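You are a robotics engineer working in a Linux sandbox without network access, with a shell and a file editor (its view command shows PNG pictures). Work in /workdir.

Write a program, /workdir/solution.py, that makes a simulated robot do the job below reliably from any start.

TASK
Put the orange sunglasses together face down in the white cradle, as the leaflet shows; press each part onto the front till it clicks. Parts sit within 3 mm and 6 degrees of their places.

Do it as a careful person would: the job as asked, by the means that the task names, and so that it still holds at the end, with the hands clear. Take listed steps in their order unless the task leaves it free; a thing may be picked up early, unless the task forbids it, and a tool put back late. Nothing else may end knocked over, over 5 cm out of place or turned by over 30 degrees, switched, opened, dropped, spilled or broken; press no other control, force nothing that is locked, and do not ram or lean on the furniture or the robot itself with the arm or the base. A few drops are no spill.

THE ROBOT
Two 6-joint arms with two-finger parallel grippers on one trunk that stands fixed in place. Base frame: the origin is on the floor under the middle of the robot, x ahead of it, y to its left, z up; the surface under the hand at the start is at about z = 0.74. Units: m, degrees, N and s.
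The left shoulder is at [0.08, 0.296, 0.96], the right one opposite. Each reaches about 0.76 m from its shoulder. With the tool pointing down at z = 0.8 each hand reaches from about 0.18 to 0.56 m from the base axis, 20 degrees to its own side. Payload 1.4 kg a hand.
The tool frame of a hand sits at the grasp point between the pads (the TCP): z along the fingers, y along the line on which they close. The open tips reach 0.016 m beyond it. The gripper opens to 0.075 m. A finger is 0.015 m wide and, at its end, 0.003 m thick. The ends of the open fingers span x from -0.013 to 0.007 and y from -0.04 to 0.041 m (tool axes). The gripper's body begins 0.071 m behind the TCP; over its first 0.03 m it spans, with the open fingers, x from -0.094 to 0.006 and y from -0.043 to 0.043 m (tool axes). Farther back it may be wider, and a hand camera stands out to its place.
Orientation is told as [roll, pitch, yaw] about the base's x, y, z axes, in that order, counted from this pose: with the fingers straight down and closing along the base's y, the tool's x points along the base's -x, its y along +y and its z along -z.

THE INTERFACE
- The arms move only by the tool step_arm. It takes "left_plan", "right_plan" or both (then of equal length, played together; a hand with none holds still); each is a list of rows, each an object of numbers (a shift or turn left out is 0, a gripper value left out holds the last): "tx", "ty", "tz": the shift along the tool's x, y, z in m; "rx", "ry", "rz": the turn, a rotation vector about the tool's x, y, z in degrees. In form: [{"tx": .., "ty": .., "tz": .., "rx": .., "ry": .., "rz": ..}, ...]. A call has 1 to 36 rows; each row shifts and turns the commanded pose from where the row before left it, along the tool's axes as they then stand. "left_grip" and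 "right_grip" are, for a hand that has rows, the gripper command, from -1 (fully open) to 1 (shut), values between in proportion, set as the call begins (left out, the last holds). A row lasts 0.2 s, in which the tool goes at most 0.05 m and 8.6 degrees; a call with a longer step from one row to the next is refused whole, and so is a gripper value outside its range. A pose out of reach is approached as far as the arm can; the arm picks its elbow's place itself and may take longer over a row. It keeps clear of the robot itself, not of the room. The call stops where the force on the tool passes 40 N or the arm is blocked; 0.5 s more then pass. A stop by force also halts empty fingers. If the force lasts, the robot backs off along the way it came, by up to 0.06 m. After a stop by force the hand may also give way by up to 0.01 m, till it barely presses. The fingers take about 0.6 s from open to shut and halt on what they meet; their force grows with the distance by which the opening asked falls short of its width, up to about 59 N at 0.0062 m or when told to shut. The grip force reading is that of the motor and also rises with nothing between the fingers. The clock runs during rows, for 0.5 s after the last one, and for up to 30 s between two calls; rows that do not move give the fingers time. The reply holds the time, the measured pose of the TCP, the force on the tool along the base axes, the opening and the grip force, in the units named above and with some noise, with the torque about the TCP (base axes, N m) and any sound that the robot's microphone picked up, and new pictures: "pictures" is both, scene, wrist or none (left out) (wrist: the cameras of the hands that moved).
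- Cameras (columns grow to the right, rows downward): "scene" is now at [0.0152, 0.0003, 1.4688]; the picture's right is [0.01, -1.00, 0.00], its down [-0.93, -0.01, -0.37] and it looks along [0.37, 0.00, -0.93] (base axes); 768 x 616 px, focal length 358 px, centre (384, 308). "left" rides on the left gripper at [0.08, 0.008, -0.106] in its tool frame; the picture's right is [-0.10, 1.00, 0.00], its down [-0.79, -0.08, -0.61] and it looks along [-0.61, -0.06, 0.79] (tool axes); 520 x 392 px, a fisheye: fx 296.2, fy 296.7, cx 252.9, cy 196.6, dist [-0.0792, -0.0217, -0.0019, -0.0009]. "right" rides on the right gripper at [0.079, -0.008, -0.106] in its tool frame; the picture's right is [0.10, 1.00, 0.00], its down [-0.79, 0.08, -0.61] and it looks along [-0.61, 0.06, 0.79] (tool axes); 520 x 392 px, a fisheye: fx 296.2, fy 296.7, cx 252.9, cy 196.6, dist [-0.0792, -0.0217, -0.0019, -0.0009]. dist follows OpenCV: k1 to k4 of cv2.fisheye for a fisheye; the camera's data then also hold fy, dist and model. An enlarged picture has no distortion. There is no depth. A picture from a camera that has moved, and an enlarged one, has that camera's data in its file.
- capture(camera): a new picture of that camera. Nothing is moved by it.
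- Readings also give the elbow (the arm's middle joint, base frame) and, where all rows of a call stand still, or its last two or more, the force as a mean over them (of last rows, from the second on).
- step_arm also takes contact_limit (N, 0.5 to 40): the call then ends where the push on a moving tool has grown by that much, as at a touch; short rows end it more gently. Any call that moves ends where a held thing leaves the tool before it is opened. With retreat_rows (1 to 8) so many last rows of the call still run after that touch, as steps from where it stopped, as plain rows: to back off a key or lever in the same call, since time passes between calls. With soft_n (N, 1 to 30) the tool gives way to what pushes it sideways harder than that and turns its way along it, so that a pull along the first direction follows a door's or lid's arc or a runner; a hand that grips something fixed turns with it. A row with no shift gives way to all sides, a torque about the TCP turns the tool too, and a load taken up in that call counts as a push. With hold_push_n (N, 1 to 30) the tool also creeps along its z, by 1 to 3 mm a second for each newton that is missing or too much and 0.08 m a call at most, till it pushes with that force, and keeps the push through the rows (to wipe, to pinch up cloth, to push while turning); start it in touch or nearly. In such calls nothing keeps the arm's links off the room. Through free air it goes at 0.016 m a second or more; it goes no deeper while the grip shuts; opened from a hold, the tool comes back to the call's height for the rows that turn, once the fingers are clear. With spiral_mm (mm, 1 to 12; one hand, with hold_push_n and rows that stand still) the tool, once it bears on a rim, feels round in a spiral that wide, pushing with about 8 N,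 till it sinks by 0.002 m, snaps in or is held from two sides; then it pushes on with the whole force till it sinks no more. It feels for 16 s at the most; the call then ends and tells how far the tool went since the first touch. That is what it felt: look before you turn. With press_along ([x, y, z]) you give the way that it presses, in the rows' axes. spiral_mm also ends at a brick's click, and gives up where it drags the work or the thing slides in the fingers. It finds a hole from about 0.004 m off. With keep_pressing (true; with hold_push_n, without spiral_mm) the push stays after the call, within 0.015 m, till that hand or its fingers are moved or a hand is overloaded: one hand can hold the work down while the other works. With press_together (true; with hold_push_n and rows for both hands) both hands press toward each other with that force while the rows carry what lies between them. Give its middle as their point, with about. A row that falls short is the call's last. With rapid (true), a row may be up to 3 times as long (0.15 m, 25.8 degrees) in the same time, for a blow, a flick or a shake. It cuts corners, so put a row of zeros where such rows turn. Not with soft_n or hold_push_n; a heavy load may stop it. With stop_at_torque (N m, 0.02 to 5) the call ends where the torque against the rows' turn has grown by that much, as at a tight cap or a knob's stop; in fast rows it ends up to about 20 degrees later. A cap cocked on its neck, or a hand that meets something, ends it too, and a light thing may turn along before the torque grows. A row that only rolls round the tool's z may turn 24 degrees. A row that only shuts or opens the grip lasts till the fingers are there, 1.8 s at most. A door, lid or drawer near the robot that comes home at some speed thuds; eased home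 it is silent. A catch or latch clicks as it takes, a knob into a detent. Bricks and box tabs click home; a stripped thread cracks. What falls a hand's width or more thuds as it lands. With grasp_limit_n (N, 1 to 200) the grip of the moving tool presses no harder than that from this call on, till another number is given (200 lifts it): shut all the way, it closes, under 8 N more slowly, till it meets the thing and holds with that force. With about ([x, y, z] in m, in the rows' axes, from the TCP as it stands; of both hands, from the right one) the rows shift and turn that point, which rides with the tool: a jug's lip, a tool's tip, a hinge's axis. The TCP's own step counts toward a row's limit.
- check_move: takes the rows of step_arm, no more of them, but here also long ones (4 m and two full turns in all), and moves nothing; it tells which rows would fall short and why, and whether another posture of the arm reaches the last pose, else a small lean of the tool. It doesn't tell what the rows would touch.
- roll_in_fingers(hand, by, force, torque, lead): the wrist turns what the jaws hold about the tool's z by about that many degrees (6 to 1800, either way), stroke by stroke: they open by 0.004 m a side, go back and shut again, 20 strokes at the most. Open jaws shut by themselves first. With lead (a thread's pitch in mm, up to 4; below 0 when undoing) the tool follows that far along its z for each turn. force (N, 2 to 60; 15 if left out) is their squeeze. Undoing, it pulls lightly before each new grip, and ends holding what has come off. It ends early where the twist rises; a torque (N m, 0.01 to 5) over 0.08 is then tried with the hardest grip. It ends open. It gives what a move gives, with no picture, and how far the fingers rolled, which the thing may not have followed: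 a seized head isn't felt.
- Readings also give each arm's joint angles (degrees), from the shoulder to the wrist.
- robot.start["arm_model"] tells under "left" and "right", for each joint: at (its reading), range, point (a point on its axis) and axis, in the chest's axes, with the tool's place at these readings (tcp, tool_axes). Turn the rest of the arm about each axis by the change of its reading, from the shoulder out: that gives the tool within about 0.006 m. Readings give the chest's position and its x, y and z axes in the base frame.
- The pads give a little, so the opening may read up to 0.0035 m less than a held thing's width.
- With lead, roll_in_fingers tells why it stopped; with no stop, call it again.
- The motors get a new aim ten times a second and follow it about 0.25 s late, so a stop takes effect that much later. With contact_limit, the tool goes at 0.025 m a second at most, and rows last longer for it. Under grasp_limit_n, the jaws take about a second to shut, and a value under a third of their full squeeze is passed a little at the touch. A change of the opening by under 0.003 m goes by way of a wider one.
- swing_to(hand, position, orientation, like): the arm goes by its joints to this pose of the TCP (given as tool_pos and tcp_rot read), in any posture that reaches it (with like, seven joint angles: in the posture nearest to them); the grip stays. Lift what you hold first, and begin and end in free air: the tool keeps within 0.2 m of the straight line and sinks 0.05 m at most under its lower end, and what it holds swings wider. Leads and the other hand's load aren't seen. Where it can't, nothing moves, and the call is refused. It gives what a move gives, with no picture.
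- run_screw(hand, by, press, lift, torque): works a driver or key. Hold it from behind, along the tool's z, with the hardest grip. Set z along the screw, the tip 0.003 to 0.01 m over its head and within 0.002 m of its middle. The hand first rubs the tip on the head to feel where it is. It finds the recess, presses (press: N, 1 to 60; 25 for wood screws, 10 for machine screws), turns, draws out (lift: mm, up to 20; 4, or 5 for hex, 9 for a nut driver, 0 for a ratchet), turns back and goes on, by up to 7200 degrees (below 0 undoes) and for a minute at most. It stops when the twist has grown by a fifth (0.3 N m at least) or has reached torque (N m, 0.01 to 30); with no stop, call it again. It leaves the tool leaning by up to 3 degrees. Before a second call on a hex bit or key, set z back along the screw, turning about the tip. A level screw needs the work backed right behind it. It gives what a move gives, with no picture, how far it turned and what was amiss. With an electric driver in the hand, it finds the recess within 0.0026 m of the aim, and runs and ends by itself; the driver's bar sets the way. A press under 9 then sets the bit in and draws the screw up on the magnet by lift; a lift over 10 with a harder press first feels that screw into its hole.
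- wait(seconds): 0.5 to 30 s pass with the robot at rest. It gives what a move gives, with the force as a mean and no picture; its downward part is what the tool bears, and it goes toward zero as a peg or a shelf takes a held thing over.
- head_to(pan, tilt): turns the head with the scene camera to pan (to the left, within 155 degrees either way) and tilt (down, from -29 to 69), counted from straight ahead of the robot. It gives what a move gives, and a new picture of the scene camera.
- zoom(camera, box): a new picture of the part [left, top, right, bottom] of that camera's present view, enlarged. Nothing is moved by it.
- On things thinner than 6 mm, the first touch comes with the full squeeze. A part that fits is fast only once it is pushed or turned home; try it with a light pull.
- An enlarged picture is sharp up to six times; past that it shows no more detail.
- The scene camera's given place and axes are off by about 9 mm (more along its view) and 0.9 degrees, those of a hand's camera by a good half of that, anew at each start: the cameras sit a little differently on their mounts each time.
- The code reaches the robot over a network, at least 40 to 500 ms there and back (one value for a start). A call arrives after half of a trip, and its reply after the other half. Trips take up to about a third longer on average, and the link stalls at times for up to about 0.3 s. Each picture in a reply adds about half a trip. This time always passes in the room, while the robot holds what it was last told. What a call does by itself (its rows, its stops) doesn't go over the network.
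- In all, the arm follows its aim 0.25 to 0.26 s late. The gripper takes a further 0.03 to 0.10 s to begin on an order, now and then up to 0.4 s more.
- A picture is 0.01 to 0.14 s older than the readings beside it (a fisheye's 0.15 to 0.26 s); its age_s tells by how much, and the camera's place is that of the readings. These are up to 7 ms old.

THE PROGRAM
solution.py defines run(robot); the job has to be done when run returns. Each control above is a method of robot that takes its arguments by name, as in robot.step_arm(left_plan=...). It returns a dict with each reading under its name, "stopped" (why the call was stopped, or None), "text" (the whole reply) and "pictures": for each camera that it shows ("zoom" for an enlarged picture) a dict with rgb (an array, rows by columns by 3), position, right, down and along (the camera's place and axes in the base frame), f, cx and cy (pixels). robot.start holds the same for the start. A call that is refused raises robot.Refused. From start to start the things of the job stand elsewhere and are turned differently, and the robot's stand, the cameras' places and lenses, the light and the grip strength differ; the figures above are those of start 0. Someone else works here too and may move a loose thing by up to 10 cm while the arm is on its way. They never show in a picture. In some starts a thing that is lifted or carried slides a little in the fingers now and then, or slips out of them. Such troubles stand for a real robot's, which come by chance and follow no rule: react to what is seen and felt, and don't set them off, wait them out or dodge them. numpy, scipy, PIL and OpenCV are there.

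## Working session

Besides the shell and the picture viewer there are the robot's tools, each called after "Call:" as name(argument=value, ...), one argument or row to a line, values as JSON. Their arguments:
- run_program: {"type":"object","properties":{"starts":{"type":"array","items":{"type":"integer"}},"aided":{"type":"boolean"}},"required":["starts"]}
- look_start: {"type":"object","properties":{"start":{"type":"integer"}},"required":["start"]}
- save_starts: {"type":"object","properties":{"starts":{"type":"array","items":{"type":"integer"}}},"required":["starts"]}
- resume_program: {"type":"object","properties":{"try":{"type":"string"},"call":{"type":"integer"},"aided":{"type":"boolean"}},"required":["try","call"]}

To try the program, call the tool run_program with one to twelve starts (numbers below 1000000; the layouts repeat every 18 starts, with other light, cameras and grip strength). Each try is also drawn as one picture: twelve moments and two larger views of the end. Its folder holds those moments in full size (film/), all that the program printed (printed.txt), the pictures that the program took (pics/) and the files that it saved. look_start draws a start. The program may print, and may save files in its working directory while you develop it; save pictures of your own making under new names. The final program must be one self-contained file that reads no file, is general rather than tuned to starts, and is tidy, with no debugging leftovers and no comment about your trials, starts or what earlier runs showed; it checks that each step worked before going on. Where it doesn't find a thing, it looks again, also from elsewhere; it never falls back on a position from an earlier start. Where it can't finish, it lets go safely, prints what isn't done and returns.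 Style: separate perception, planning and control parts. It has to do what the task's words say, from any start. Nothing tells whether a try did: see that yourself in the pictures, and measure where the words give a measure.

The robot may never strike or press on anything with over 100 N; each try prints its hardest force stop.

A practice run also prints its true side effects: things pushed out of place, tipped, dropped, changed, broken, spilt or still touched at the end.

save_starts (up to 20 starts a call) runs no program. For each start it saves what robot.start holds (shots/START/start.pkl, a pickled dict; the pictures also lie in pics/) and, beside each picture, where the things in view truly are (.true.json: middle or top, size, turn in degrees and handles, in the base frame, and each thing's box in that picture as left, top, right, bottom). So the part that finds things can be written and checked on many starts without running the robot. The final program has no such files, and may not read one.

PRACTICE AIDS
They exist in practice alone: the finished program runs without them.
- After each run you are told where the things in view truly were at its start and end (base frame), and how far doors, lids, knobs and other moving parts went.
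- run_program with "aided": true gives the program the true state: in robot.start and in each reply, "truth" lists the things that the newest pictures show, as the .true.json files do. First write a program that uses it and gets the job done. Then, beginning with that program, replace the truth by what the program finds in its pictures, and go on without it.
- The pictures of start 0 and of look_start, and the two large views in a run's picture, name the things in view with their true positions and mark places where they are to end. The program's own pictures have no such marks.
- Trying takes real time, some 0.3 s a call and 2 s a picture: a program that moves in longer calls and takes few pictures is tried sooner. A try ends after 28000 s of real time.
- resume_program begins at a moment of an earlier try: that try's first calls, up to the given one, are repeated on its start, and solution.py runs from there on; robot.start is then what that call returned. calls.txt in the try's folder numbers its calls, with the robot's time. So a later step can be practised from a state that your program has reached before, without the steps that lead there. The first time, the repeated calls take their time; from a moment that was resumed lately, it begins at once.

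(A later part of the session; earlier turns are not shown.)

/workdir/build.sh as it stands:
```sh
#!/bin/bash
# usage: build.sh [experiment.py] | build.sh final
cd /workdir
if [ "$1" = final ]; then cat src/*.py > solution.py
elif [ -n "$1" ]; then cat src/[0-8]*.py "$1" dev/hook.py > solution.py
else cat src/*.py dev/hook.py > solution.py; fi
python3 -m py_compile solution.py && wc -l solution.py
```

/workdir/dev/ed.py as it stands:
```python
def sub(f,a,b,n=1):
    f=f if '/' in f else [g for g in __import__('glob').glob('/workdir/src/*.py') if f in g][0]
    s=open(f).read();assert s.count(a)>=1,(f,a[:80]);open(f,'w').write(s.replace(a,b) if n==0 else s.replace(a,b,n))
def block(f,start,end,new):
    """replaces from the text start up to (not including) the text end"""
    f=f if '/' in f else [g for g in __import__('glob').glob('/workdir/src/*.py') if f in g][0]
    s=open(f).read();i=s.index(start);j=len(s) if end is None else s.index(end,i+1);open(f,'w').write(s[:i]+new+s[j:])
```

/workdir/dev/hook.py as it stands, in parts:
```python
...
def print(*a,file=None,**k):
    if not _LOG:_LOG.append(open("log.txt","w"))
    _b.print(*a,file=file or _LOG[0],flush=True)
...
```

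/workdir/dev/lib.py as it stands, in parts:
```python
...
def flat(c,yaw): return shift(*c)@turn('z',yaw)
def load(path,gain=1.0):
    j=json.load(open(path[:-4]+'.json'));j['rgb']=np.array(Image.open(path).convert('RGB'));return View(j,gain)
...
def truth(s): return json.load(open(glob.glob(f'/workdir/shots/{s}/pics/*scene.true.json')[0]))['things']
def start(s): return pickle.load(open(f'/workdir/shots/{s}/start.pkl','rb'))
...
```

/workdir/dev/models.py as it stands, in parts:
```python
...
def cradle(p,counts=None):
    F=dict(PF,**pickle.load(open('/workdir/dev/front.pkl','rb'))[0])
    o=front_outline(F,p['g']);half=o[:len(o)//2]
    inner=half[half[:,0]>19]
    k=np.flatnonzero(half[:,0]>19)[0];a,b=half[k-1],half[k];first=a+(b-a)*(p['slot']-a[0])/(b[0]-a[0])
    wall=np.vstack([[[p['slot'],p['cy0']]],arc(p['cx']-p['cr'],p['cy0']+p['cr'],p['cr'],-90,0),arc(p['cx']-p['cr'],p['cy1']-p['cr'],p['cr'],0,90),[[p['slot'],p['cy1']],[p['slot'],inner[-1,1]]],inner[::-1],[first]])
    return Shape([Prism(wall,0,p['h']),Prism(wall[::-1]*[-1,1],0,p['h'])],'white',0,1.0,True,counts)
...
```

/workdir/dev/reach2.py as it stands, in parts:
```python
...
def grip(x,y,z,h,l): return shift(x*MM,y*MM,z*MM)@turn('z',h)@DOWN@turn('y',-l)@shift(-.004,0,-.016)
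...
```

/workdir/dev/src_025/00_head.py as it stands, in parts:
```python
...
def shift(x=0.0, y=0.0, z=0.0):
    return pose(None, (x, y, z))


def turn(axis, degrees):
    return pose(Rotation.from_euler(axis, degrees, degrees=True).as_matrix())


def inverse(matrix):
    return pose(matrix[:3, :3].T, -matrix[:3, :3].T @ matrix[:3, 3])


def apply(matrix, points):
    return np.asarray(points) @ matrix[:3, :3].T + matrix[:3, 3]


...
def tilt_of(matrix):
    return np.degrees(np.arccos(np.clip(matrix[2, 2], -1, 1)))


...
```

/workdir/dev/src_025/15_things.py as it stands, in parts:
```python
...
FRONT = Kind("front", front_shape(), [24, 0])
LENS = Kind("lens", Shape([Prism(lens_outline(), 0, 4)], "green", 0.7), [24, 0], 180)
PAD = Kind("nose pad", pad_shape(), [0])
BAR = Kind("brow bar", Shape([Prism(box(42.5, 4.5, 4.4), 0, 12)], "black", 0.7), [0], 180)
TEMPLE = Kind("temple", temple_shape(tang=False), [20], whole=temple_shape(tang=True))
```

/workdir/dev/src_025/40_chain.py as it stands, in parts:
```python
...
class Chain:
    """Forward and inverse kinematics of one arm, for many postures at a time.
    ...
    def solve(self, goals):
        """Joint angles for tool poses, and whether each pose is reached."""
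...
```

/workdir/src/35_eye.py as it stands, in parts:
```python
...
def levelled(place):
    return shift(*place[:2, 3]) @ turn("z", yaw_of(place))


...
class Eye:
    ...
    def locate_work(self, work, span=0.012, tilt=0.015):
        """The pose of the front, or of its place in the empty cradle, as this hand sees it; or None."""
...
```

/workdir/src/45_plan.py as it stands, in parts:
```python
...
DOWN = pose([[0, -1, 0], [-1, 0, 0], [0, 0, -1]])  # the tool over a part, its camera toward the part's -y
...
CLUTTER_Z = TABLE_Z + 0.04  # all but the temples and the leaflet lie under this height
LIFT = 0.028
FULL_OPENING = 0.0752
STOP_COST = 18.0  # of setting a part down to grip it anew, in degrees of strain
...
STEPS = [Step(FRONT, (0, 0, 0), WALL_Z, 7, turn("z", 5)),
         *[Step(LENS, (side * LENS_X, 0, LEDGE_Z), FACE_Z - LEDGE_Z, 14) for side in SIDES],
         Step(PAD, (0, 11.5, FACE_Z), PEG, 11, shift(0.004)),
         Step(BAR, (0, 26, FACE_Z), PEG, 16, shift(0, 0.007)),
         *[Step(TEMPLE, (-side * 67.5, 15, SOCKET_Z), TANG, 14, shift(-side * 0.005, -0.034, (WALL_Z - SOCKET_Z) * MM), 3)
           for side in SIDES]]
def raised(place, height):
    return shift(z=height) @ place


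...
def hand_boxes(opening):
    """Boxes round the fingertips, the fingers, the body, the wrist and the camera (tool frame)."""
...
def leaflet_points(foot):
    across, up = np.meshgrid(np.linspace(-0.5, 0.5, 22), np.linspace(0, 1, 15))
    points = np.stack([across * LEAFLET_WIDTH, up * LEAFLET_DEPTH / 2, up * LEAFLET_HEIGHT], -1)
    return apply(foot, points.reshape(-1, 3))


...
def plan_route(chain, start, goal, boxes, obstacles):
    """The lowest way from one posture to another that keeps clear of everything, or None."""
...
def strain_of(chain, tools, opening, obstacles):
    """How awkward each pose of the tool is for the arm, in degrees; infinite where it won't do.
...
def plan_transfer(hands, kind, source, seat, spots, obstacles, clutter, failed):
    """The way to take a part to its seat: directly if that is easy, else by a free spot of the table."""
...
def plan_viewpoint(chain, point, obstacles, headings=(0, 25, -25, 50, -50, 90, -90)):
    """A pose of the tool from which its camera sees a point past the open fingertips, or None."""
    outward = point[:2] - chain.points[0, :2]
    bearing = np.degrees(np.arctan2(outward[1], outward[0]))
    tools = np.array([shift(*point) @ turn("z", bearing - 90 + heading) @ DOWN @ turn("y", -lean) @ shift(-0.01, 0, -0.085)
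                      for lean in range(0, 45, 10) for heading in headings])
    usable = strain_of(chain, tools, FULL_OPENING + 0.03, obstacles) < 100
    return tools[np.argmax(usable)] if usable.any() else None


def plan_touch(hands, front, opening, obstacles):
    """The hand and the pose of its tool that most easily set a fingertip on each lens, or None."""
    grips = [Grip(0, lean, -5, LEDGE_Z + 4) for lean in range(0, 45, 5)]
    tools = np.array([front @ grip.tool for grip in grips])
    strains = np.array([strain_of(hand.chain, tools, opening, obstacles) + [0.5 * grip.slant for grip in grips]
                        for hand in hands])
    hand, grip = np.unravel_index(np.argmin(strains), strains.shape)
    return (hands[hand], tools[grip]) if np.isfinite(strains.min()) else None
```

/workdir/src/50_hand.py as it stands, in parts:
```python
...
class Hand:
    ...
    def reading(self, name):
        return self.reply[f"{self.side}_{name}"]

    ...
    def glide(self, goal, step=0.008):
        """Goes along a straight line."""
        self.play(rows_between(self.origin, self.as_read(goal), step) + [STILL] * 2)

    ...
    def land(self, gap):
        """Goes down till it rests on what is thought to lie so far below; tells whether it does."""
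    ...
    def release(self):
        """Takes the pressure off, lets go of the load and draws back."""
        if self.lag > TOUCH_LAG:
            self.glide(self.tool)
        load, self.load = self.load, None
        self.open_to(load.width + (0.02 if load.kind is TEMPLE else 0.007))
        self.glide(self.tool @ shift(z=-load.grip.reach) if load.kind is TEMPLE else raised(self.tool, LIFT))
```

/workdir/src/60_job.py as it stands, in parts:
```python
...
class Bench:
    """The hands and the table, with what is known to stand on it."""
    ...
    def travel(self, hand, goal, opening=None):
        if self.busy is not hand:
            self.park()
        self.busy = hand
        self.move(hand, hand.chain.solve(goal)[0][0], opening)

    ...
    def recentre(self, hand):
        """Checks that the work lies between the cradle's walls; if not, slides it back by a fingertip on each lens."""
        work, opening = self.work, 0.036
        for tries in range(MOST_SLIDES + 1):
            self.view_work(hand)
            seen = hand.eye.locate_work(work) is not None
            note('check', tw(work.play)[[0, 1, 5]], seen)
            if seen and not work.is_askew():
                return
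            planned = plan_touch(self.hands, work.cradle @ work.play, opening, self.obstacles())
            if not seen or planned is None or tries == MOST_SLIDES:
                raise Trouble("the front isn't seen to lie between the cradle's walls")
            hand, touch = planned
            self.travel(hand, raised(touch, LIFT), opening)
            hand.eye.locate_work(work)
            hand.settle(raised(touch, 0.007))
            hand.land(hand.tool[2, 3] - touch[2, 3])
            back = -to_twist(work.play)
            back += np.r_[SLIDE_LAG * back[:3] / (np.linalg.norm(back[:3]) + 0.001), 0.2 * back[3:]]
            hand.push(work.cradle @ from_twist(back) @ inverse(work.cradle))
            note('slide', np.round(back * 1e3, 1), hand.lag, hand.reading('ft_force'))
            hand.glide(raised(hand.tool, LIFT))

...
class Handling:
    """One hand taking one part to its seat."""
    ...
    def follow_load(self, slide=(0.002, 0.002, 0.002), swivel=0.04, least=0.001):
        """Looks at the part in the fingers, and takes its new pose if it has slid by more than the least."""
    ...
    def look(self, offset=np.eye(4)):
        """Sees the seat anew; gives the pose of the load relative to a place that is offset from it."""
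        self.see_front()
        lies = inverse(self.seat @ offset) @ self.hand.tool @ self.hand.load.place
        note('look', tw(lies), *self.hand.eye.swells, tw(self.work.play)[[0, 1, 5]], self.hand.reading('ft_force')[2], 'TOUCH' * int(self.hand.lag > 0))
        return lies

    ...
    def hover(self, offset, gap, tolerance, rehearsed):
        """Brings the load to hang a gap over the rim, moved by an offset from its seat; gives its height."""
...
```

```bash
cd /workdir && python3 - <<'E'
exec(open('/workdir/dev/ed.py').read())
sub('45_',"""    tools = np.array([shift(*point) @ turn("z", bearing - 90 + heading) @ DOWN @ turn("y", -lean) @ shift(-0.01, 0, -0.085)
                      for lean in range(0, 45, 10) for heading in headings])""","""    tools = np.array([shift(*point) @ turn("z", bearing - 90 + heading) @ DOWN @ turn("y", -lean) @ shift(-0.01, 0, -back)
                      for back in (0.085, 0.135, 0.185) for lean in range(0, 55, 10) for heading in headings])""")
E
./build.sh; grep -l plan_transfer dev/t*.py dev/reach*.py; cat dev/t16.py | head -50; python3 -c "
import pickle;d=pickle.load(open('/workdir/dev/cradles.pkl','rb'));print(type(d),len(d));print(d[0])"
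```

```text
2018 solution.py
dev/t8.py
exec(open('/workdir/dev/lib.py').read())
for run,idx in [('021_start0',[192,193,236,237,278,307,328,345]),('023_start1',[248,249,278,295,427,428])]:
    F=fits(run);P=pics(run);ims=[]
    for i in idx:
        f=F[i];v=load(P[int(f['tags'][0][1:])],f['gain'][0]);h=mask_of(f,0,v)
        s=find_shoulder(v,f['prior']);e=f['prior']@shift(z=-s)
        g=refine([(TEMPLE.shape,v,h)],e,e,np.array([0.001, 0.0002, 0.002, 0.002, 0.015, 0.005]),(12,8,5,3,3,2))
        print(run,i,round(s*1e3,1),tw(inverse(f['prior'])@g.place),round(g.support,2),g.swells*1e3)
        up=4;im=overlay(v,TEMPLE.shape,g.place,h,None,up=up);c=((v.project(apply(g.place,[0,0,0]))+.5)*up).astype(int)
        ims.append(np.pad(im,((300,300),(300,300),(0,0)))[c[1]+300-120:c[1]+300+200,c[0]+300-90:c[0]+300+90])
    globals()['r'+run[:3]]=np.hstack(ims)
w=max(r021.shape[1],r023.shape[1]);Image.fromarray(np.vstack([np.pad(r,((0,0),(0,w-r.shape[1]),(0,0))) for r in(r021,r023)])).save('pics/t1.png')
<class 'dict'> 18
[[-0.00410829  0.99997366 -0.00598328  0.45669958]
 [-0.99998961 -0.00412002 -0.00194954  0.05166249]
 [-0.00197414  0.00597521  0.9999802   0.76081251]
 [ 0.          0.          0.          1.        ]]
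```

```bash
cd /workdir && cat dev/t8.py | head -40; cat > dev/plans.py <<'E'
exec(open('/workdir/dev/lib.py').read())
import time
C=pickle.load(open('/workdir/dev/cradles.pkl','rb'))
class H:
    def __init__(s,st,side): s.side=side;s.chain=Chain(st,side)
N={'frame front':FRONT,'sun lens':LENS,'nose pad':PAD,'brow bar':BAR,'temple arm':TEMPLE}
for s in map(int,sys.argv[1:]) if sys.argv[1:] else range(18):
    st=start(s);T=truth(s);hands=[H(st,'left'),H(st,'right')];cr=raised(levelled(C[s]),0.762)
    lf=[t for t in T if t['name']=='leaflet']
    ob=leaflet_points(flat([*lf[0]['centre'][:2],.74],lf[0]['yaw'])) if lf else np.zeros((0,3))
    busy=np.array([t['centre'][:2] for t in T]+[cr[:2,3]])
    g=np.array([[x,y,.74] for x in np.arange(.2,.6,.02) for y in np.arange(-.4,.4,.02)])
    g=g[np.linalg.norm(g[:,None,:2]-busy,axis=2).min(1)>.12];spots=[]
    for p in sorted(g,key=lambda p:np.hypot(p[0]-.36,.5*p[1])):
        if len(spots)<10 and all(np.linalg.norm(p-q)>.06 for q in spots):spots.append(p)
    out=[f'{s} cr{cr[:2,3].round(2)}']
    for t in T:
        k=N.get(t['name'])
        if k is None: continue
        src=flat([*t['centre'][:2],k.rests[0]],t['yaw'])@shift(*-k.shape.middle[:2])
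        step=[x for x in STEPS if x.kind is k][0]
        tr=plan_transfer(hands,k,src,cr@step.seat,spots,ob,np.zeros((0,3)),[])
        out.append(f"{k.name[:3]}:"+('NONE' if tr is None else f"{tr.hand.side[0]}{tr.grip.lean}/{tr.grip.heading}={tr.cost:.0f}{'*'*(tr.stop is not None)}"))
    ob2=np.vstack([ob]+[apply(cr@x.seat,TEMPLE.shape.points[::20]) for x in STEPS if x.kind is TEMPLE])
    for h in hands:
        v=plan_viewpoint(h.chain,cr[:3,3],ob2);out.append('V-' if v is None else f"V{np.linalg.norm(v[:3,3]-cr[:3,3])*1e3:.0f}/{180-tilt_of(v):.0f}")
    p=plan_touch(hands,cr,.036,ob2)
    if p:
        v=plan_viewpoint(p[0].chain,cr[:3,3],ob2)
        r=v is not None and plan_route(p[0].chain,p[0].chain.solve(v)[0][0],p[0].chain.solve(raised(p[1],LIFT))[0][0],hand_boxes(.075),ob2)
        out.append(f"T{p[0].side[0]}{180-tilt_of(p[1]):.0f} {bool(r)}")
    else: out.append('T-')
    print(*out,flush=True)
E
time python3 dev/plans.py
```

```text
exec(open('/workdir/dev/lib.py').read())
import time
CR=pickle.load(open('/workdir/dev/cradles.pkl','rb'))
class H: pass
for s,dx in [(s,dx) for s in (9,) for dx in (0,10,15)]:
    st=start(s);hands=[]
    for side in ('left','right'):
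        h=H();h.side=side;h.chain=Chain(st,side);h.chain.errors[6]=dx*MM;hands.append(h)
    class R:
        def head_to(self,**k): return st
    S=Scene(R());S.look(0,0)
    T=truth(s);cr=flat((*CR[s][:2,3],.762),yaw_of(CR[s]))
    def P(t):
        k={'frame front':FRONT,'sun lens':LENS,'nose pad':PAD,'brow bar':BAR,'temple arm':TEMPLE}[t['name']]
        z=t['foot_top_z'][0]+(0.009 if k is TEMPLE else 0)
        return k,flat((*t['centre'][:2],z),t['yaw'])@shift(*-k.shape.middle[:2])
    parts=[P(t) for t in T if t['name'] in('frame front','sun lens','nose pad','brow bar','temple arm')]
    out=f'{s:2d} lf={S.leaflet is not None}'
    temples=[p for k,p in parts if k is TEMPLE];done=[]
    for step in STEPS:
        pass
        c=sorted([p for k,p in parts if k is step.kind and not any(p is d for d in done)],key=lambda p:-p[1,3])
        if not c: out+=' |'+step.kind.name[:3]+' unseen';continue
        src=c[0];done.append(src)
        obs=[apply(p,TEMPLE.shape.points[::20]) for p in temples if not any(p is d for d in done)]
        if step is STEPS[-1]: obs.append(apply(cr@STEPS[-2].seat,TEMPLE.shape.points[::20]))
        if S.leaflet is not None: obs.append(leaflet_points(S.leaflet))
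        obs=np.vstack(obs) if obs else np.zeros((0,3))
        spots=S.free_spots(0.03+np.abs(step.kind.shape.points[:,:2]).max())
        out+=' |'+step.kind.name[:1]
        for leg in range(3):
            t0=time.time();tr=plan_transfer(hands,step.kind,src,cr@step.seat,spots,obs,S.clutter(step.kind,src) if leg==0 else np.zeros((0,3)),[])
            if tr is None: out+=f' NONE({len(spots)})';break
            out+=f' {tr.hand.side[0]}{tr.grip.lean}/{tr.grip.slant}c{tr.cost:.0f}'+(f'[{time.time()-t0:.0f}s]' if time.time()-t0>1.5 else '')
            if tr.stop is None: out+=f"e{tr.hand.chain.solve(cr@step.seat@tr.grip.tool)[0][0,2]:.0f}";break
            src=tr.stop;out+=' >'
    print(out,flush=True)
0 cr[0.46 0.05] fro:l5/0=4 len:l10/-90=7 len:l10/-90=7 nos:r0/180=25* bro:l20/-90=19 tem:r50/0=35 tem:r50/0=35 V86/20 V86/20 Tl5 False
1 cr[ 0.34 -0.04] fro:l0/0=0 len:l5/-90=4 len:r0/90=0 nos:r0/180=18* bro:r0/90=0 tem:r10/0=7 tem:r10/0=7 V86/20 V86/20 Tl0 False
2 cr[ 0.45 -0.01] fro:l10/0=10 len:l20/-90=14 len:r15/90=13 nos:r15/0=10 bro:r20/90=16 tem:r35/0=24 tem:r35/0=24 V86/20 V86/20 Tr10 False
3 cr[0.46 0.1 ] fro:l5/0=5 len:l0/-90=1 len:l0/-90=1 nos:l10/180=26* bro:l0/90=2 tem:r55/0=49 tem:r55/0=49 V86/20 V86/50 Tl0 False
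4 cr[0.4  0.11] fro:l0/0=0 len:l0/-90=0 len:l0/-90=0 nos:r30/0=21 bro:l0/-90=28* tem:l45/0=35 tem:r55/0=40 V86/20 V86/50 Tl0 False
5 cr[0.4  0.06] fro:l0/0=0 len:l0/-90=0 len:l0/-90=0 nos:r15/0=13 bro:r25/90=18 tem:r40/0=29 tem:r40/0=29 V86/20 V86/20 Tl0 False
6 cr[0.41 0.13] fro:l10/0=9 len:l0/-90=0 len:l0/-90=0 nos:r0/0=18* bro:l0/90=0 tem:l25/0=19 tem:l35/0=31 V86/20 V86/50 Tl0 False
7 cr[0.5  0.05] fro:l20/0=17 len:l25/-90=18 len:l25/-90=18 nos:r35/0=27 bro:l30/-90=24 tem:r55/0=40 tem:r55/0=40 V86/20 V86/50 Tl15 False
8 cr[0.36 0.06] fro:l0/0=0 len:l0/-90=0 len:l0/-90=0 nos:l5/0=5 bro:r15/90=10 tem:r35/0=24 tem:r35/0=24 V86/20 V135/10 Tl0 False
9 cr[0.35 0.05] fro:l0/0=0 len:l0/-90=0 len:l-15/0=30* nos:l-15/0=30* bro:l0/-90=3 tem:r30/0=21 tem:r30/0=21 V86/20 V135/10 Tl0 False
10 cr[0.5 0. ] fro:l20/0=16 len:l25/-90=28 len:l25/-90=28 nos:r0/180=36* bro:r40/90=32 tem:r45/0=32 tem:r45/0=32 V86/20 V86/20 Tl20 False
11 cr[0.43 0.09] fro:l5/0=4 len:l0/-90=0 len:l0/-90=0 nos:l15/180=24* bro:l0/-90=0 tem:l35/0=25 tem:l40/0=30 V86/20 V86/20 Tl0 False
12 cr[0.36 0.05] fro:l0/0=0 len:l0/-90=0 len:l0/-90=0 nos:l0/0=0 bro:r10/90=7 tem:r30/0=21 tem:r30/0=21 V86/20 V135/10 Tl0 False
13 cr[0.47 0.  ] fro:l15/0=11 len:l25/-90=18 len:r10/90=9 nos:l20/0=14 bro:r40/90=29 tem:r40/0=28 tem:r40/0=28 V86/20 V86/20 Tl15 False
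14 cr[0.4  0.15] fro:l0/0=0 len:l0/-90=0 len:l0/-90=0 nos:l-5/0=22* bro:l0/-90=2 tem:l20/0=17 tem:l30/0=25 V86/20 V86/50 Tl0 False
15 cr[0.4  0.05] fro:l5/0=6 len:l0/-90=0 len:l0/-90=0 nos:r15/0=10 bro:l0/-90=0 tem:r40/0=28 tem:r40/0=28 V86/20 V86/20 Tl0 False
16 cr[0.4  0.09] fro:l0/0=0 len:l0/-90=0 len:l0/-90=0 nos:l0/180=18* bro:l0/-90=0 tem:l10/0=10 tem:r50/0=35 V86/20 V86/50 Tl0 False
17 cr[0.36 0.09] fro:l0/0=0 len:l0/-90=0 len:l0/-90=0 nos:r15/0=11 bro:r-10/90=29* tem:l30/0=22 tem:l35/0=27 V86/20 V135/10 Tl0 False
real	3m31.001s
user	2m48.788s
sys	0m42.108s
```

```bash
cd /workdir && python3 - <<'E'
exec(open('/workdir/dev/ed.py').read())
sub('45_',"for back in (0.085, 0.135, 0.185) for lean in range(0, 55, 10) for heading in headings])","for lean in range(0, 45, 10) for back in (0.085, 0.135, 0.185) for heading in headings])")
sub('45_',"""    strains = np.array([strain_of(hand.chain, tools, opening, obstacles) + [0.5 * grip.slant for grip in grips]
                        for hand in hands])
""","""    strains = np.array([strain_of(hand.chain, np.stack([tools, raised(tools, HIGH_LIFT)]), opening, obstacles).max(0)
                        for hand in hands]) + [0.5 * grip.slant for grip in grips]
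""")
sub('45_',"LIFT = 0.028\n","LIFT, HIGH_LIFT = 0.028, 0.11\n")
sub('60_',"""            self.travel(hand, raised(touch, LIFT), opening)
            hand.eye.locate_work(work)
""","""            self.travel(hand, raised(touch, HIGH_LIFT), opening)
            hand.eye.locate_work(work)
            hand.glide(raised(touch, LIFT))
""")
sub('60_',"""hand.lag, hand.reading('ft_force'))
            hand.glide(raised(hand.tool, LIFT))""","""hand.lag, hand.reading('ft_force'))
            hand.glide(raised(hand.tool, HIGH_LIFT))""")
E
cat > /tmp/v.py <<'E'
src=open('/workdir/dev/plans.py').read().replace("        if k is None: continue","        continue").replace("raised(p[1],LIFT)","raised(p[1],HIGH_LIFT)")
exec(src)
E
python3 /tmp/v.py
cat > dev/x_askew.py <<'E'

_insert=Handling.insert
def _ins(self):
    if self.kind is not FRONT: return _insert(self)
    hand=self.hand
    self.bench.travel(hand, raised(self.seat @ inverse(hand.load.place), LIFT));self.follow_load();self.look()
    off=shift(0.002,0.004)@turn('z',3.5)
    h=self.hover(off,0.0045,0.0015,False);hand.land(h-self.step.depth);self.work.play=levelled(off@self.look(off));hand.release()
Handling.insert=_ins
Handling.check_front=lambda self,strict:None
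_rec=Bench.recentre
def _re(self,hand):
    if len(self.work.done)==5 and self.work.cradle[1,3]>0.09: return
    _rec(self,hand)
Bench.recentre=_re
E
./build.sh dev/x_askew.py
```

```text
0 cr[0.46 0.05] V135/10 V86/20 Tl10 True
1 cr[ 0.34 -0.04] V185/0 V185/0 Tr0 True
2 cr[ 0.45 -0.01] V135/10 V135/10 Tl20 True
3 cr[0.46 0.1 ] V185/0 V135/20 Tl5 True
4 cr[0.4  0.11] V185/0 V135/20 Tl0 True
5 cr[0.4  0.06] V185/0 V135/10 Tl0 True
6 cr[0.41 0.13] V185/0 V135/20 Tl0 True
7 cr[0.5  0.05] V135/10 V185/20 Tl20 True
8 cr[0.36 0.06] V185/0 V135/10 Tl0 True
9 cr[0.35 0.05] V185/0 V135/10 Tl0 True
10 cr[0.5 0. ] V86/20 V86/20 Tl30 True
11 cr[0.43 0.09] V185/0 V86/20 Tl0 True
12 cr[0.36 0.05] V185/0 V135/10 Tl0 True
13 cr[0.47 0.  ] V135/10 V135/10 Tl25 True
14 cr[0.4  0.15] V185/0 V135/20 Tl0 True
15 cr[0.4  0.05] V185/0 V135/10 Tl0 True
16 cr[0.4  0.09] V185/0 V135/20 Tl0 True
17 cr[0.36 0.09] V185/0 V135/10 Tl0 True
2034 solution.py
```

```bash
cd /workdir && ls && ls src dev runs | head -150 && wc -l src/*.py && cat build.sh
```

```text
__pycache__
build.sh
dev
pics
runs
shots
solution.py
src
start0
tile.py
dev:
an1.py
an2.py
an3.py
an4.py
an5.py
an6.py
bar.pkl
base0.py
brief.py
col.py
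cradle.pkl
cradles.pkl
crop.py
cut.py
ed.py
exp1.py
exp2.py
exp3.py
exp4.py
fit2.py
fit3.py
fit4.py
fit_front.py
fits.py
front.pkl
hook.py
lens.pkl
lib.py
models.py
pad.pkl
plans.py
reach.py
reach2.py
rect.py
sheet.py
show.sh
sink.py
src_017
src_023
src_025
t10.py
t11.py
t12.py
t13.py
t14.py
t15.py
t16.py
t17.py
t18.py
t2.py
t3.py
t4.py
t5.py
t6.py
t7.py
t8.py
t9.py
t_scene.py
temple.pkl
x_askew.py
x_body.py

runs:
002_start1
003_start0
004_start0
005_start0
006_start0
007_start0
008_start0
009_start0
009_start1
009_start10
009_start11
009_start2
009_start3
009_start4
009_start5
009_start6
009_start7
009_start8
009_start9
010_start0
011_start0
012_start0
013_start0
014_start0
014_start4
015_start0
016_start0
017_start0
017_start2
017_start4
017_start5
018_start0
019_start2
020_start0
020_start1
020_start3
021_start0
021_start1
022_start1
023_start1
023_start9
024_start20
024_start21
024_start22
024_start23
025_start24
025_start25
025_start26
025_start38
025_start40
025_start41
026_start27
026_start28
026_start58

src:
00_head.py
10_shapes.py
15_things.py
20_track.py
30_scene.py
35_eye.py
40_chain.py
45_plan.py
50_hand.py
60_job.py
   72 src/00_head.py
  122 src/10_shapes.py
   97 src/15_things.py
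  230 src/20_track.py
  174 src/30_scene.py
  201 src/35_eye.py
   88 src/40_chain.py
  288 src/45_plan.py
  195 src/50_hand.py
  489 src/60_job.py
 1956 total
#!/bin/bash
# usage: build.sh [experiment.py] | build.sh final
cd /workdir
if [ "$1" = final ]; then cat src/*.py > solution.py
elif [ -n "$1" ]; then cat src/[0-8]*.py "$1" dev/hook.py > solution.py
else cat src/*.py dev/hook.py > solution.py; fi
python3 -m py_compile solution.py && wc -l solution.py
```

```bash
cd /workdir && cat src/60_job.py
```

```text
# ======================================================================================
# Control: getting about over the table
# ======================================================================================

MOST_SLIDES, SLIDE_LAG = 6, 0.003


class Bench:
    """The hands and the table, with what is known to stand on it."""

    def __init__(self, robot):
        self.hands = [Hand(robot, side) for side in ("left", "right")]
        self.parks = {hand: hand.chain.solve(shift(0.22, side * 0.5, 0.96) @ turn("z", -90) @ DOWN)[0][0]
                      for hand, side in zip(self.hands, SIDES)}
        self.scene = Scene(robot)
        self.work = None
        self.loose_temples = []
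        self.busy = None  # the hand that is out over the table

    def obstacles(self, but=None):
        """Points on the tall things."""
        temples = self.loose_temples + [self.work.place_of(step) for step in self.work.done if step.kind is TEMPLE]
        clouds = [apply(place, TEMPLE.shape.points[::20]) for place in temples
                  if but is None or np.linalg.norm(place[:3, 3] - but[:3, 3]) > 0.03]
        return np.vstack([leaflet_points(self.scene.leaflet), *clouds])

    def move(self, hand, angles, opening=None):
        boxes = hand_boxes(max(opening or 0, hand.opening)) + ([hand.load.box()] if hand.load else [])
        route = plan_route(hand.chain, hand.angles, angles, boxes, self.obstacles())
        if route is None:
            raise Trouble(f"the {hand.side} hand has no free way")
        hand.follow(route, opening)

    def park(self):
        if self.busy:
            self.move(self.busy, self.parks[self.busy])
            self.busy = None

    def travel(self, hand, goal, opening=None):
        if self.busy is not hand:
            self.park()
        self.busy = hand
        self.move(hand, hand.chain.solve(goal)[0][0], opening)

    def view(self, hand, point):
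        viewpoint = plan_viewpoint(hand.chain, point, self.obstacles())
        if viewpoint is None:
            raise Trouble(f"the {hand.side} hand has no place to look from")
        self.travel(hand, viewpoint, FULL_OPENING)

    def view_work(self, hand):
        self.view(hand, self.work.cradle[:3, 3])

    def look_round(self, first=0):
        """Clears the view and looks at the table with the head in one pose after another."""
        self.park()
        for pan, tilt in np.roll(HEAD_POSES, -first, 0).tolist():
            self.scene.look(pan, tilt)
            yield self.scene

    def calibrate(self, hand):
        """Looks at the fingers against bare table, in one place after another."""
        for tries, point in enumerate(self.scene.free_spots(0.055, 3) + [self.work.cradle[:3, 3]]):
            with suppress(Trouble):
                self.view(hand, point)
                sights = []
                for opening in (FULL_OPENING, 0.038, 0.012):
                    hand.open_to(opening)
                    sights.append(hand.eye.finger_sight())
                if hand.eye.calibrate(sights, 0.85 - 0.08 * tries):
                    return
        raise Trouble(f"the {hand.side} camera doesn't make out its fingers")

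    def survey(self):
        """Learns where the fixed and the tall things are, and how the arms and cameras err."""
        for hand in self.hands:
            hand.follow([hand.angles, self.parks[hand]])
        cradles = []
        for scene in self.look_round():
            cradles = cradles or scene.find(CRADLE)
            self.loose_temples = max(self.loose_temples, scene.find(TEMPLE, 2), key=len)
            if cradles and scene.leaflet is not None and len(self.loose_temples) == 2:
                break
        if not cradles or self.scene.leaflet is None:
            raise Trouble("the cradle or the leaflet is not to be seen")
        self.work = Work(cradles[0])
        note('cradle', pw(self.work.cradle))
        for hand in self.hands[::-1]:
            self.calibrate(hand)
            self.view_work(hand)
            hand.eye.balance_colours()
            seen = [hand.eye.locate_work(self.work, span, tilt) for span, tilt in ((0.05, 0.06), (0.012, 0.03))]
            if seen[-1] is None:
                raise Trouble(f"the {hand.side} camera doesn't find the cradle")
            note('cradle', pw(seen[-1]), np.round(hand.chain.errors * np.r_[[57.3] * 6, 1e3, 1e3], 1))

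    def recentre(self, hand):
        """Checks that the work lies between the cradle's walls; if not, slides it back by a fingertip on each lens."""
        work, opening = self.work, 0.036
        for tries in range(MOST_SLIDES + 1):
            self.view_work(hand)
            seen = hand.eye.locate_work(work) is not None
            note('check', tw(work.play)[[0, 1, 5]], seen)
            if seen and not work.is_askew():
                return
            planned = plan_touch(self.hands, work.cradle @ work.play, opening, self.obstacles())
            if not seen or planned is None or tries == MOST_SLIDES:
                raise Trouble("the front isn't seen to lie between the cradle's walls")
            hand, touch = planned
            self.travel(hand, raised(touch, HIGH_LIFT), opening)
            hand.eye.locate_work(work)
            hand.glide(raised(touch, LIFT))
            hand.settle(raised(touch, 0.007))
            hand.land(hand.tool[2, 3] - touch[2, 3])
            back = -to_twist(work.play)
            back += np.r_[SLIDE_LAG * back[:3] / (np.linalg.norm(back[:3]) + 0.001), 0.2 * back[3:]]
            hand.push(work.cradle @ from_twist(back) @ inverse(work.cradle))
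            note('slide', np.round(back * 1e3, 1), hand.lag, hand.reading('ft_force'))
            hand.glide(raised(hand.tool, HIGH_LIFT))

    def find_loose(self, kind, failures):
        """The pose of the next part of a kind. After a failure it may lie askew in the cradle."""
        def ignore(point):
            fitted = [middle_of(kind, self.work.place_of(step)) for step in self.work.done if step.kind is kind]
            return (any(np.linalg.norm((point - middle)[:2]) < 0.02 for middle in fitted)
                    or self.work.holds(point) and not failures)

        def wanted(kind):
            return sum(step.kind is kind for step in STEPS if step not in self.work.done)

        for scene in self.look_round(failures // 2):
            found = scene.find(kind, wanted(kind), ignore)
            if kind is TEMPLE:
                self.loose_temples = found or self.loose_temples
            elif not all(scene.shows(TEMPLE, place) for place in self.loose_temples):
                self.loose_temples = scene.find(TEMPLE, wanted(TEMPLE), self.work.holds) or self.loose_temples
                note('temples moved', [pw(place) for place in self.loose_temples])
            note('found', [pw(place) for place in found])
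            if found:
                return max(found, key=lambda place: (self.work.holds(place[:3, 3]), place[1, 3]))
        raise Trouble(f"no {kind.name} is to be seen")


# ======================================================================================
# Control: handling one part
# ======================================================================================

GRIP_FORCE, PRESS_FORCE = 40, 24
RUN_UP_TOP, MOUTH = 0.026, 0.0025  # heights over a seat and over its rim
FIRST_DEPTH = 0.0065  # a part is sent no deeper till it is seen to have gone in
FLEX, SAG = 0.0005, 0.0004  # how the hand gives way to a touch, and toward the robot as it sinks
DEEPEST_GRIP = 0.0036  # of a flat part, beyond the plan
GRIP_TOLERANCES = {FRONT: (0.002, 0.001), LENS: (0.002, 0.001), PAD: (0.0016, 0.0016), BAR: (0.0016, 0.0016),
                   TEMPLE: (0.0022, 0.0025)}  # sideways and in height
NUDGES = [(0, 0), (0, 0), (0, 1), (0, -1), (0, 0), (1, 0), (-1, 0), (0, 2), (0, -2)]  # millimetres


class Handling:
    """One hand taking one part to its seat."""

    def __init__(self, bench, step, transfer):
        self.bench, self.work, self.step, self.kind = bench, bench.work, step, step.kind
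        self.hand, self.grip, self.source = transfer.hand, transfer.grip, transfer.source
        self.seat = self.work.place_of(step)  # as the hand last saw it
        self.clicks_before = self.hand.robot.clicks

    # ---- taking it up and putting it down

    def locate(self, span, yaws=(0,)):
        """Sees the part anew where it stands."""
        seen = self.hand.eye.locate(self.kind, self.source, span, yaws)
        if seen is None:
            raise Trouble(f"the {self.kind.name} is not where it was")
        note('seen', tw(inverse(seen @ self.grip.tool) @ self.hand.tool))
        self.source = raised(levelled(seen), seen[2, 3])
        return seen

    def spot(self):
        """Finds the part from the standoff, at whichever height it turns out to rest."""
        guess, yaws = self.source, (0,) if self.kind is TEMPLE else (-8, -4, 0, 4, 8)
        heights = [self.seat[2, 3]] if self.work.holds(guess[:3, 3]) else self.kind.rests
        for height in sorted(heights, key=lambda rest: abs(rest - guess[2, 3])):
            self.source = self.bench.scene.at_height(self.kind, guess, height)
            with suppress(Trouble):
                return self.locate(0.025, yaws)
        raise Trouble(f"the {self.kind.name} is not where it was")

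    def sound(self):
        """Touches the table round a part that is too small to show its height."""
        hand = self.hand
        if not hand.land(hand.tip_height - TABLE_Z - 0.002):
            raise Trouble("the fingers don't reach the table")
        self.source = raised(levelled(self.source), hand.tip_height + FLEX)
        note('sounded', round((self.source[2, 3] - TABLE_Z) * 1e3, 1))
        return self.locate(0.006)

    def straddle(self):
        """Brings the open fingers round the part; gives its pose."""
        hand, grip, upright = self.hand, self.grip, self.kind is TEMPLE
        self.bench.travel(hand, self.source @ grip.standoff, grip.opening)
        place = self.spot()
        hand.settle(place @ grip.standoff if upright else raised(place @ grip.tool, 0.015))
        place = self.locate(0.006)
        if self.kind is PAD and not self.work.holds(place[:3, 3]):
            hand.swoop(raised(place @ grip.tool, 0.002), 0.026)
            place = self.sound()
        for _ in range(3):
            goal = place @ grip.tool
            hand.swoop(goal, *((grip.reach, -goal[:3, 2], 0.008) if upright else (0.028,)))
            place = self.locate(0.004)
            if hand.is_at(place @ grip.tool, *GRIP_TOLERANCES[self.kind]):
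                break
        return place

    def grasp(self):
        hand = self.hand
        place = self.straddle()
        hand.shut(GRIP_FORCE)
        if abs(hand.opening + 0.0007 - self.grip.width) > 0.0035:
            raise Trouble(f"the fingers missed the {self.kind.name}")
        hand.load = Load(self.kind, inverse(hand.tool) @ place, self.grip, place, hand.opening)
        hand.load.place = hand.load.squared()

    def pick(self):
        self.grasp()
        self.bench.loose_temples = [other for other in self.bench.loose_temples if self.kind is not TEMPLE
                                    or np.linalg.norm((other - self.source)[:3, 3]) > 0.04]
        self.hand.glide(raised(self.hand.tool, LIFT))
        self.follow_load((0.002, 0.002, 0.002 if self.kind is LENS else 0.0005), 0.015, 0.0)

    def follow_load(self, slide=(0.002, 0.002, 0.002), swivel=0.04, least=0.001):
        """Looks at the part in the fingers, and takes its new pose if it has slid by more than the least."""
        load, eye = self.hand.load, self.hand.eye
        fit = eye.measure_load(load, slide, swivel)
        before, after = (apply(inverse(eye.mount) @ place, self.kind.shape.points) for place in (load.place, fit.place))
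        slid = np.linalg.norm(unit(after) * np.linalg.norm(before, axis=1)[:, None] - before, axis=1).mean()
        note('load', round(fit.support, 2), round(slid * 1e3, 1), load.width, tw(inverse(load.place) @ fit.place), tw(load.grip.tool @ fit.place))
        if fit.support < 0.5:
            raise Trouble(f"the {self.kind.name} doesn't sit in the fingers as it should")
        if self.kind is TEMPLE:
            slide, load.place = (inverse(load.place) @ fit.place)[2, 3], fit.place
            if load.gauged:  # light touches swivel it, but don't slide it
                load.raise_foot(-slide, eye.mount)
        elif slid >= least:
            load.place, load.gauged = fit.place, False

    def set_down(self, place):
        hand = self.hand
        self.bench.travel(hand, raised(place @ inverse(hand.load.place), LIFT))
        hand.settle(raised(place @ inverse(hand.load.place), 0.006 + TANG * MM * (self.kind is TEMPLE)))
        hand.land(self.hand.tool[2, 3] - (place @ inverse(hand.load.place))[2, 3])
        hand.release()

    # ---- putting it in

    def see_front(self):
        front = self.hand.eye.locate_work(self.work)
        if front is None:
            raise Trouble("the cradle is not to be seen")
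        self.seat = front @ self.step.seat
        return front

    def look(self, offset=np.eye(4)):
        """Sees the seat anew; gives the pose of the load relative to a place that is offset from it."""
        self.see_front()
        lies = inverse(self.seat @ offset) @ self.hand.tool @ self.hand.load.place
        note('look', tw(lies), *self.hand.eye.swells, tw(self.work.play)[[0, 1, 5]], self.hand.reading('ft_force')[2], 'TOUCH' * int(self.hand.lag > 0))
        return lies

    def miss(self, lies):
        """How far sideways the ends of the load are from where they should be."""
        ends = np.outer(SIDES, [0.7 * self.kind.shape.points[:, 0].max(), 0, 0])
        return np.linalg.norm((apply(lies, ends) - ends)[:, :2], axis=1).max()

    def hover(self, offset, gap, tolerance, rehearsed):
        """Brings the load to hang a gap over the rim, moved by an offset from its seat; gives its height."""
        hand, step = self.hand, self.step
        height = step.depth + gap if rehearsed else max(step.hover, step.depth + gap)
        aim = self.seat @ offset @ inverse(hand.load.place)
        for looks in range(8):
            hand.swoop(raised(aim, height), RUN_UP_TOP - height)
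            lies = self.look(offset)
            miss, low = self.miss(lies), height < step.depth + gap + 0.0015
            if self.clicked() or low and miss < tolerance * (1 + looks / 5) and abs(lies[2, 3] - height) < gap:
                break
            goal = raised(self.seat @ offset @ inverse(hand.load.place), height)
            aim = raised(hand.aim_for(goal, 1.0 if miss > 0.0012 else 0.65), -height)
            if miss < 0.002:
                height = step.depth + gap
        return lies[2, 3]

    def gauge(self):
        """Stands the load on something firm beside its seat.

        A picture tells badly how far away a small thing is, which would put it off sideways as much as in
        height. Standing, its height is known, so its pose can be set right along the camera's ray.
        """
        hand, step = self.hand, self.step
        facing = turn("z", self.grip.heading)
        beside = facing @ step.beside @ inverse(facing)
        height = self.hover(beside, 0.0045, step.leeway, False)
        if not hand.land(height - hand.lag - step.depth):
            raise Trouble(f"the {self.kind.name} touches nothing")
        if self.kind is TEMPLE:
            self.follow_load()
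        self.set_standing(self.look(beside))
        if self.kind is TEMPLE:
            hand.glide(raised(hand.tool, LIFT))
            self.follow_load()

    def set_standing(self, lies):
        """Corrects the load's pose, which was seen to lie so while it stood at the height of the rim."""
        load = self.hand.load
        load.raise_foot(np.clip(self.step.depth - lies[2, 3], -0.015, 0.015), self.hand.eye.mount)
        load.gauged = True
        note('gauged', round((self.step.depth - lies[2, 3]) * 1e3, 1))

    def clicked(self):
        return self.hand.robot.clicks > self.clicks_before

    def insert(self):
        """Lowers the load into its seat and lets go."""
        hand, step = self.hand, self.step
        self.bench.travel(hand, raised(self.seat @ inverse(hand.load.place), LIFT))
        lead = shift(y=SAG * (self.kind is FRONT))
        for tries, nudge in enumerate(NUDGES):
            self.follow_load()
            if self.kind in (FRONT, LENS) and (self.grip.tool @ hand.load.place)[2, 3] > DEEPEST_GRIP:
                raise Trouble(f"the fingertips stand out under the {self.kind.name}")
            if not tries:
                self.look()
            if step.beside is not None and (not hand.load.gauged or tries == len(NUDGES) // 2):
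                self.gauge()
            height = self.hover(lead @ shift(*np.array(nudge) * MM), MOUTH, 0.0005, hand.load.gauged or tries > 0)
            if self.clicked() or self.lower(height):
                return hand.release()
            hand.glide(raised(hand.tool, LIFT))
        raise Trouble(f"the {self.kind.name} doesn't go in")

    def lower(self, height):
        """Takes the load down from a height, and presses it if it is a temple; tells whether it may be let go."""
        hand, depth = self.hand, self.step.depth
        hand.descend(max(0.001, height - hand.lag - depth + min(depth + 0.001, FIRST_DEPTH)))
        note('down', round(hand.lag * 1e3, 1), hand.reading('ft_force'), 'clicks', int(self.clicked()), 'elbow', hand.angles[2])
        if self.kind is LENS or self.clicked():
            return True
        lies = self.look()
        height = apply(lies, self.kind.shape.points * [1, 1, 0])[:, 2].max()
        if self.kind is FRONT:  # fingertips that reach the floor may hold it up, over its place
            floored = hand.tip_height < self.seat[2, 3] + 0.0008 and self.miss(lies) < 0.0008
            return floored or height < 0.65 * depth
        if height > max(0.65 * depth, depth - 0.0025):
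            if hand.lag > TOUCH_LAG and lies[2, 3] > depth + 0.0003:
                self.set_standing(lies)
            return False
        if self.kind is TEMPLE:
            hand.load.gauged = False
            return hand.press(PRESS_FORCE, height + 0.003)
        return True

    def press_home(self, step):
        """Presses on the middle of a fitted part with the shut fingertips, which can't lever it off again."""
        hand = self.hand
        hand.open_to(0.0)
        top = step.kind.shape.points[:, 2].max() / MM + 0.6
        touch = self.see_front() @ step.seat @ Grip(self.grip.heading, self.grip.lean, -5, top).tool
        clicks = hand.robot.clicks
        hand.settle(raised(touch, 0.009))
        hand.descend(hand.tool[2, 3] - touch[2, 3] + 0.002)
        note('finger', round(hand.lag * 1e3, 1), hand.reading('ft_force'), hand.robot.clicks - clicks)
        if hand.robot.clicks == clicks:
            hand.press(PRESS_FORCE, step.depth + 0.004)
        hand.glide(raised(hand.tool, LIFT))

    def press_temple(self):
        self.source = self.seat
        self.grasp()
        self.hand.press(PRESS_FORCE, TANG * MM)
        self.hand.release()

    def secure(self):
        """Presses the part, and if need be those before it, till as many are clicked in as are fitted."""
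        robot = self.hand.robot
        fitted = [self.step] + self.work.done[:0:-1]
        for step in [self.step] if self.kind is TEMPLE else fitted + [self.step]:
            if robot.clicks - robot.pops < len(fitted):
                self.press_temple() if self.kind is TEMPLE else self.press_home(step)
        if not self.clicked():
            raise Trouble(f"the {self.step.name} didn't click")

    def check_front(self, strict):
        """Makes sure that the front lies within the walls of the cradle."""
        self.bench.view_work(self.hand)
        fits = self.hand.eye.inspect_front(self.work)
        if fits is None:
            raise Trouble("the cradle is not to be seen")
        flat, leaning = fits
        note('front', round(flat.support, 2), tw(flat.place), round(leaning.support, 2), tw(leaning.place))
        off, lean = np.abs(flat.place[:2, 3]).max(), tilt_of(leaning.place)
        if off > (0.0014 if strict else 0.0025) or lean > (3.5 if strict else 5) or flat.support < (0.72 if strict else 0.5):
            raise Trouble("the front lies on the cradle's wall")
        self.work.play = levelled(flat.place)


# ======================================================================================
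# Control: the job
# ======================================================================================

MOST_FAILURES, MOST_STOPS = 5, 3


class Job:
    """Takes the leaflet's steps one by one, checking each."""

    def __init__(self, robot):
        self.robot = Link(robot)
        self.bench = Bench(self.robot)

    def plan(self, step, source, failed, may_stop):
        bench, kind = self.bench, step.kind
        spots = bench.scene.free_spots(0.03 + np.abs(kind.shape.points[:, :2]).max()) if may_stop else []
        transfer = plan_transfer(bench.hands, kind, source, bench.work.place_of(step), spots,
                                 bench.obstacles(source), bench.scene.clutter(kind, source), failed)
        if transfer is None:
            raise Trouble(f"the {kind.name} is out of reach")
        note('==', step.name, transfer.hand.side, 'lean', transfer.grip.lean, 'heading', transfer.grip.heading, 'cost', round(transfer.cost), transfer.stop is not None and pw(transfer.stop))
        return transfer

    def recover(self, handling):
        """Puts back what is still held, or else draws the open fingers out of the way."""
        hand = handling.hand
        hand.play([STILL] * 2)
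        if hand.load:
            hand.glide(raised(hand.tool, LIFT))
            handling.set_down(hand.load.source)
        else:
            hand.open_to(max(hand.opening, handling.grip.opening))
            hand.glide(hand.tool @ shift(z=-handling.grip.reach))

    def carry_out(self, step):
        failures, stops, failed, source = 0, 0, [], None
        while True:
            handling = None
            try:
                if source is None:
                    source = self.bench.find_loose(step.kind, failures)
                transfer = self.plan(step, source, failed, stops < MOST_STOPS + failures)
                handling = Handling(self.bench, step, transfer)
                handling.pick()
                if transfer.stop is not None:
                    handling.set_down(transfer.stop)
                    source, stops, failed = transfer.stop, stops + 1, []
                    continue
                handling.insert()
                if step.kind is FRONT:
                    return handling.check_front(strict=failures < 2)
                return handling.secure()
            except Trouble as trouble:
                note('TROUBLE', trouble)
                source, failures = None, failures + 1
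                if handling:
                    failed.append(handling)
                    with suppress(Trouble):
                        self.recover(handling)
                if failures == MOST_FAILURES:
                    raise

    def do(self):
        bench, undone = self.bench, list(STEPS)
        try:
            bench.survey()
            for step in STEPS:
                self.carry_out(step)
                bench.work.done.append(undone.pop(0))
                if step.kind is BAR:
                    with suppress(Trouble):
                        bench.recentre(bench.busy)
            bench.recentre(bench.busy)
            if self.robot.clicks - self.robot.pops < len(STEPS) - 1:
                print("A part popped out and was not heard to click in again.")
        except Trouble as trouble:
            print(f"Stopped, as {trouble}. Not fitted: {', '.join(step.name for step in undone) or 'nothing'}.")
        with suppress(Trouble):
            bench.park()


def run(robot):
    Job(robot).do()
```

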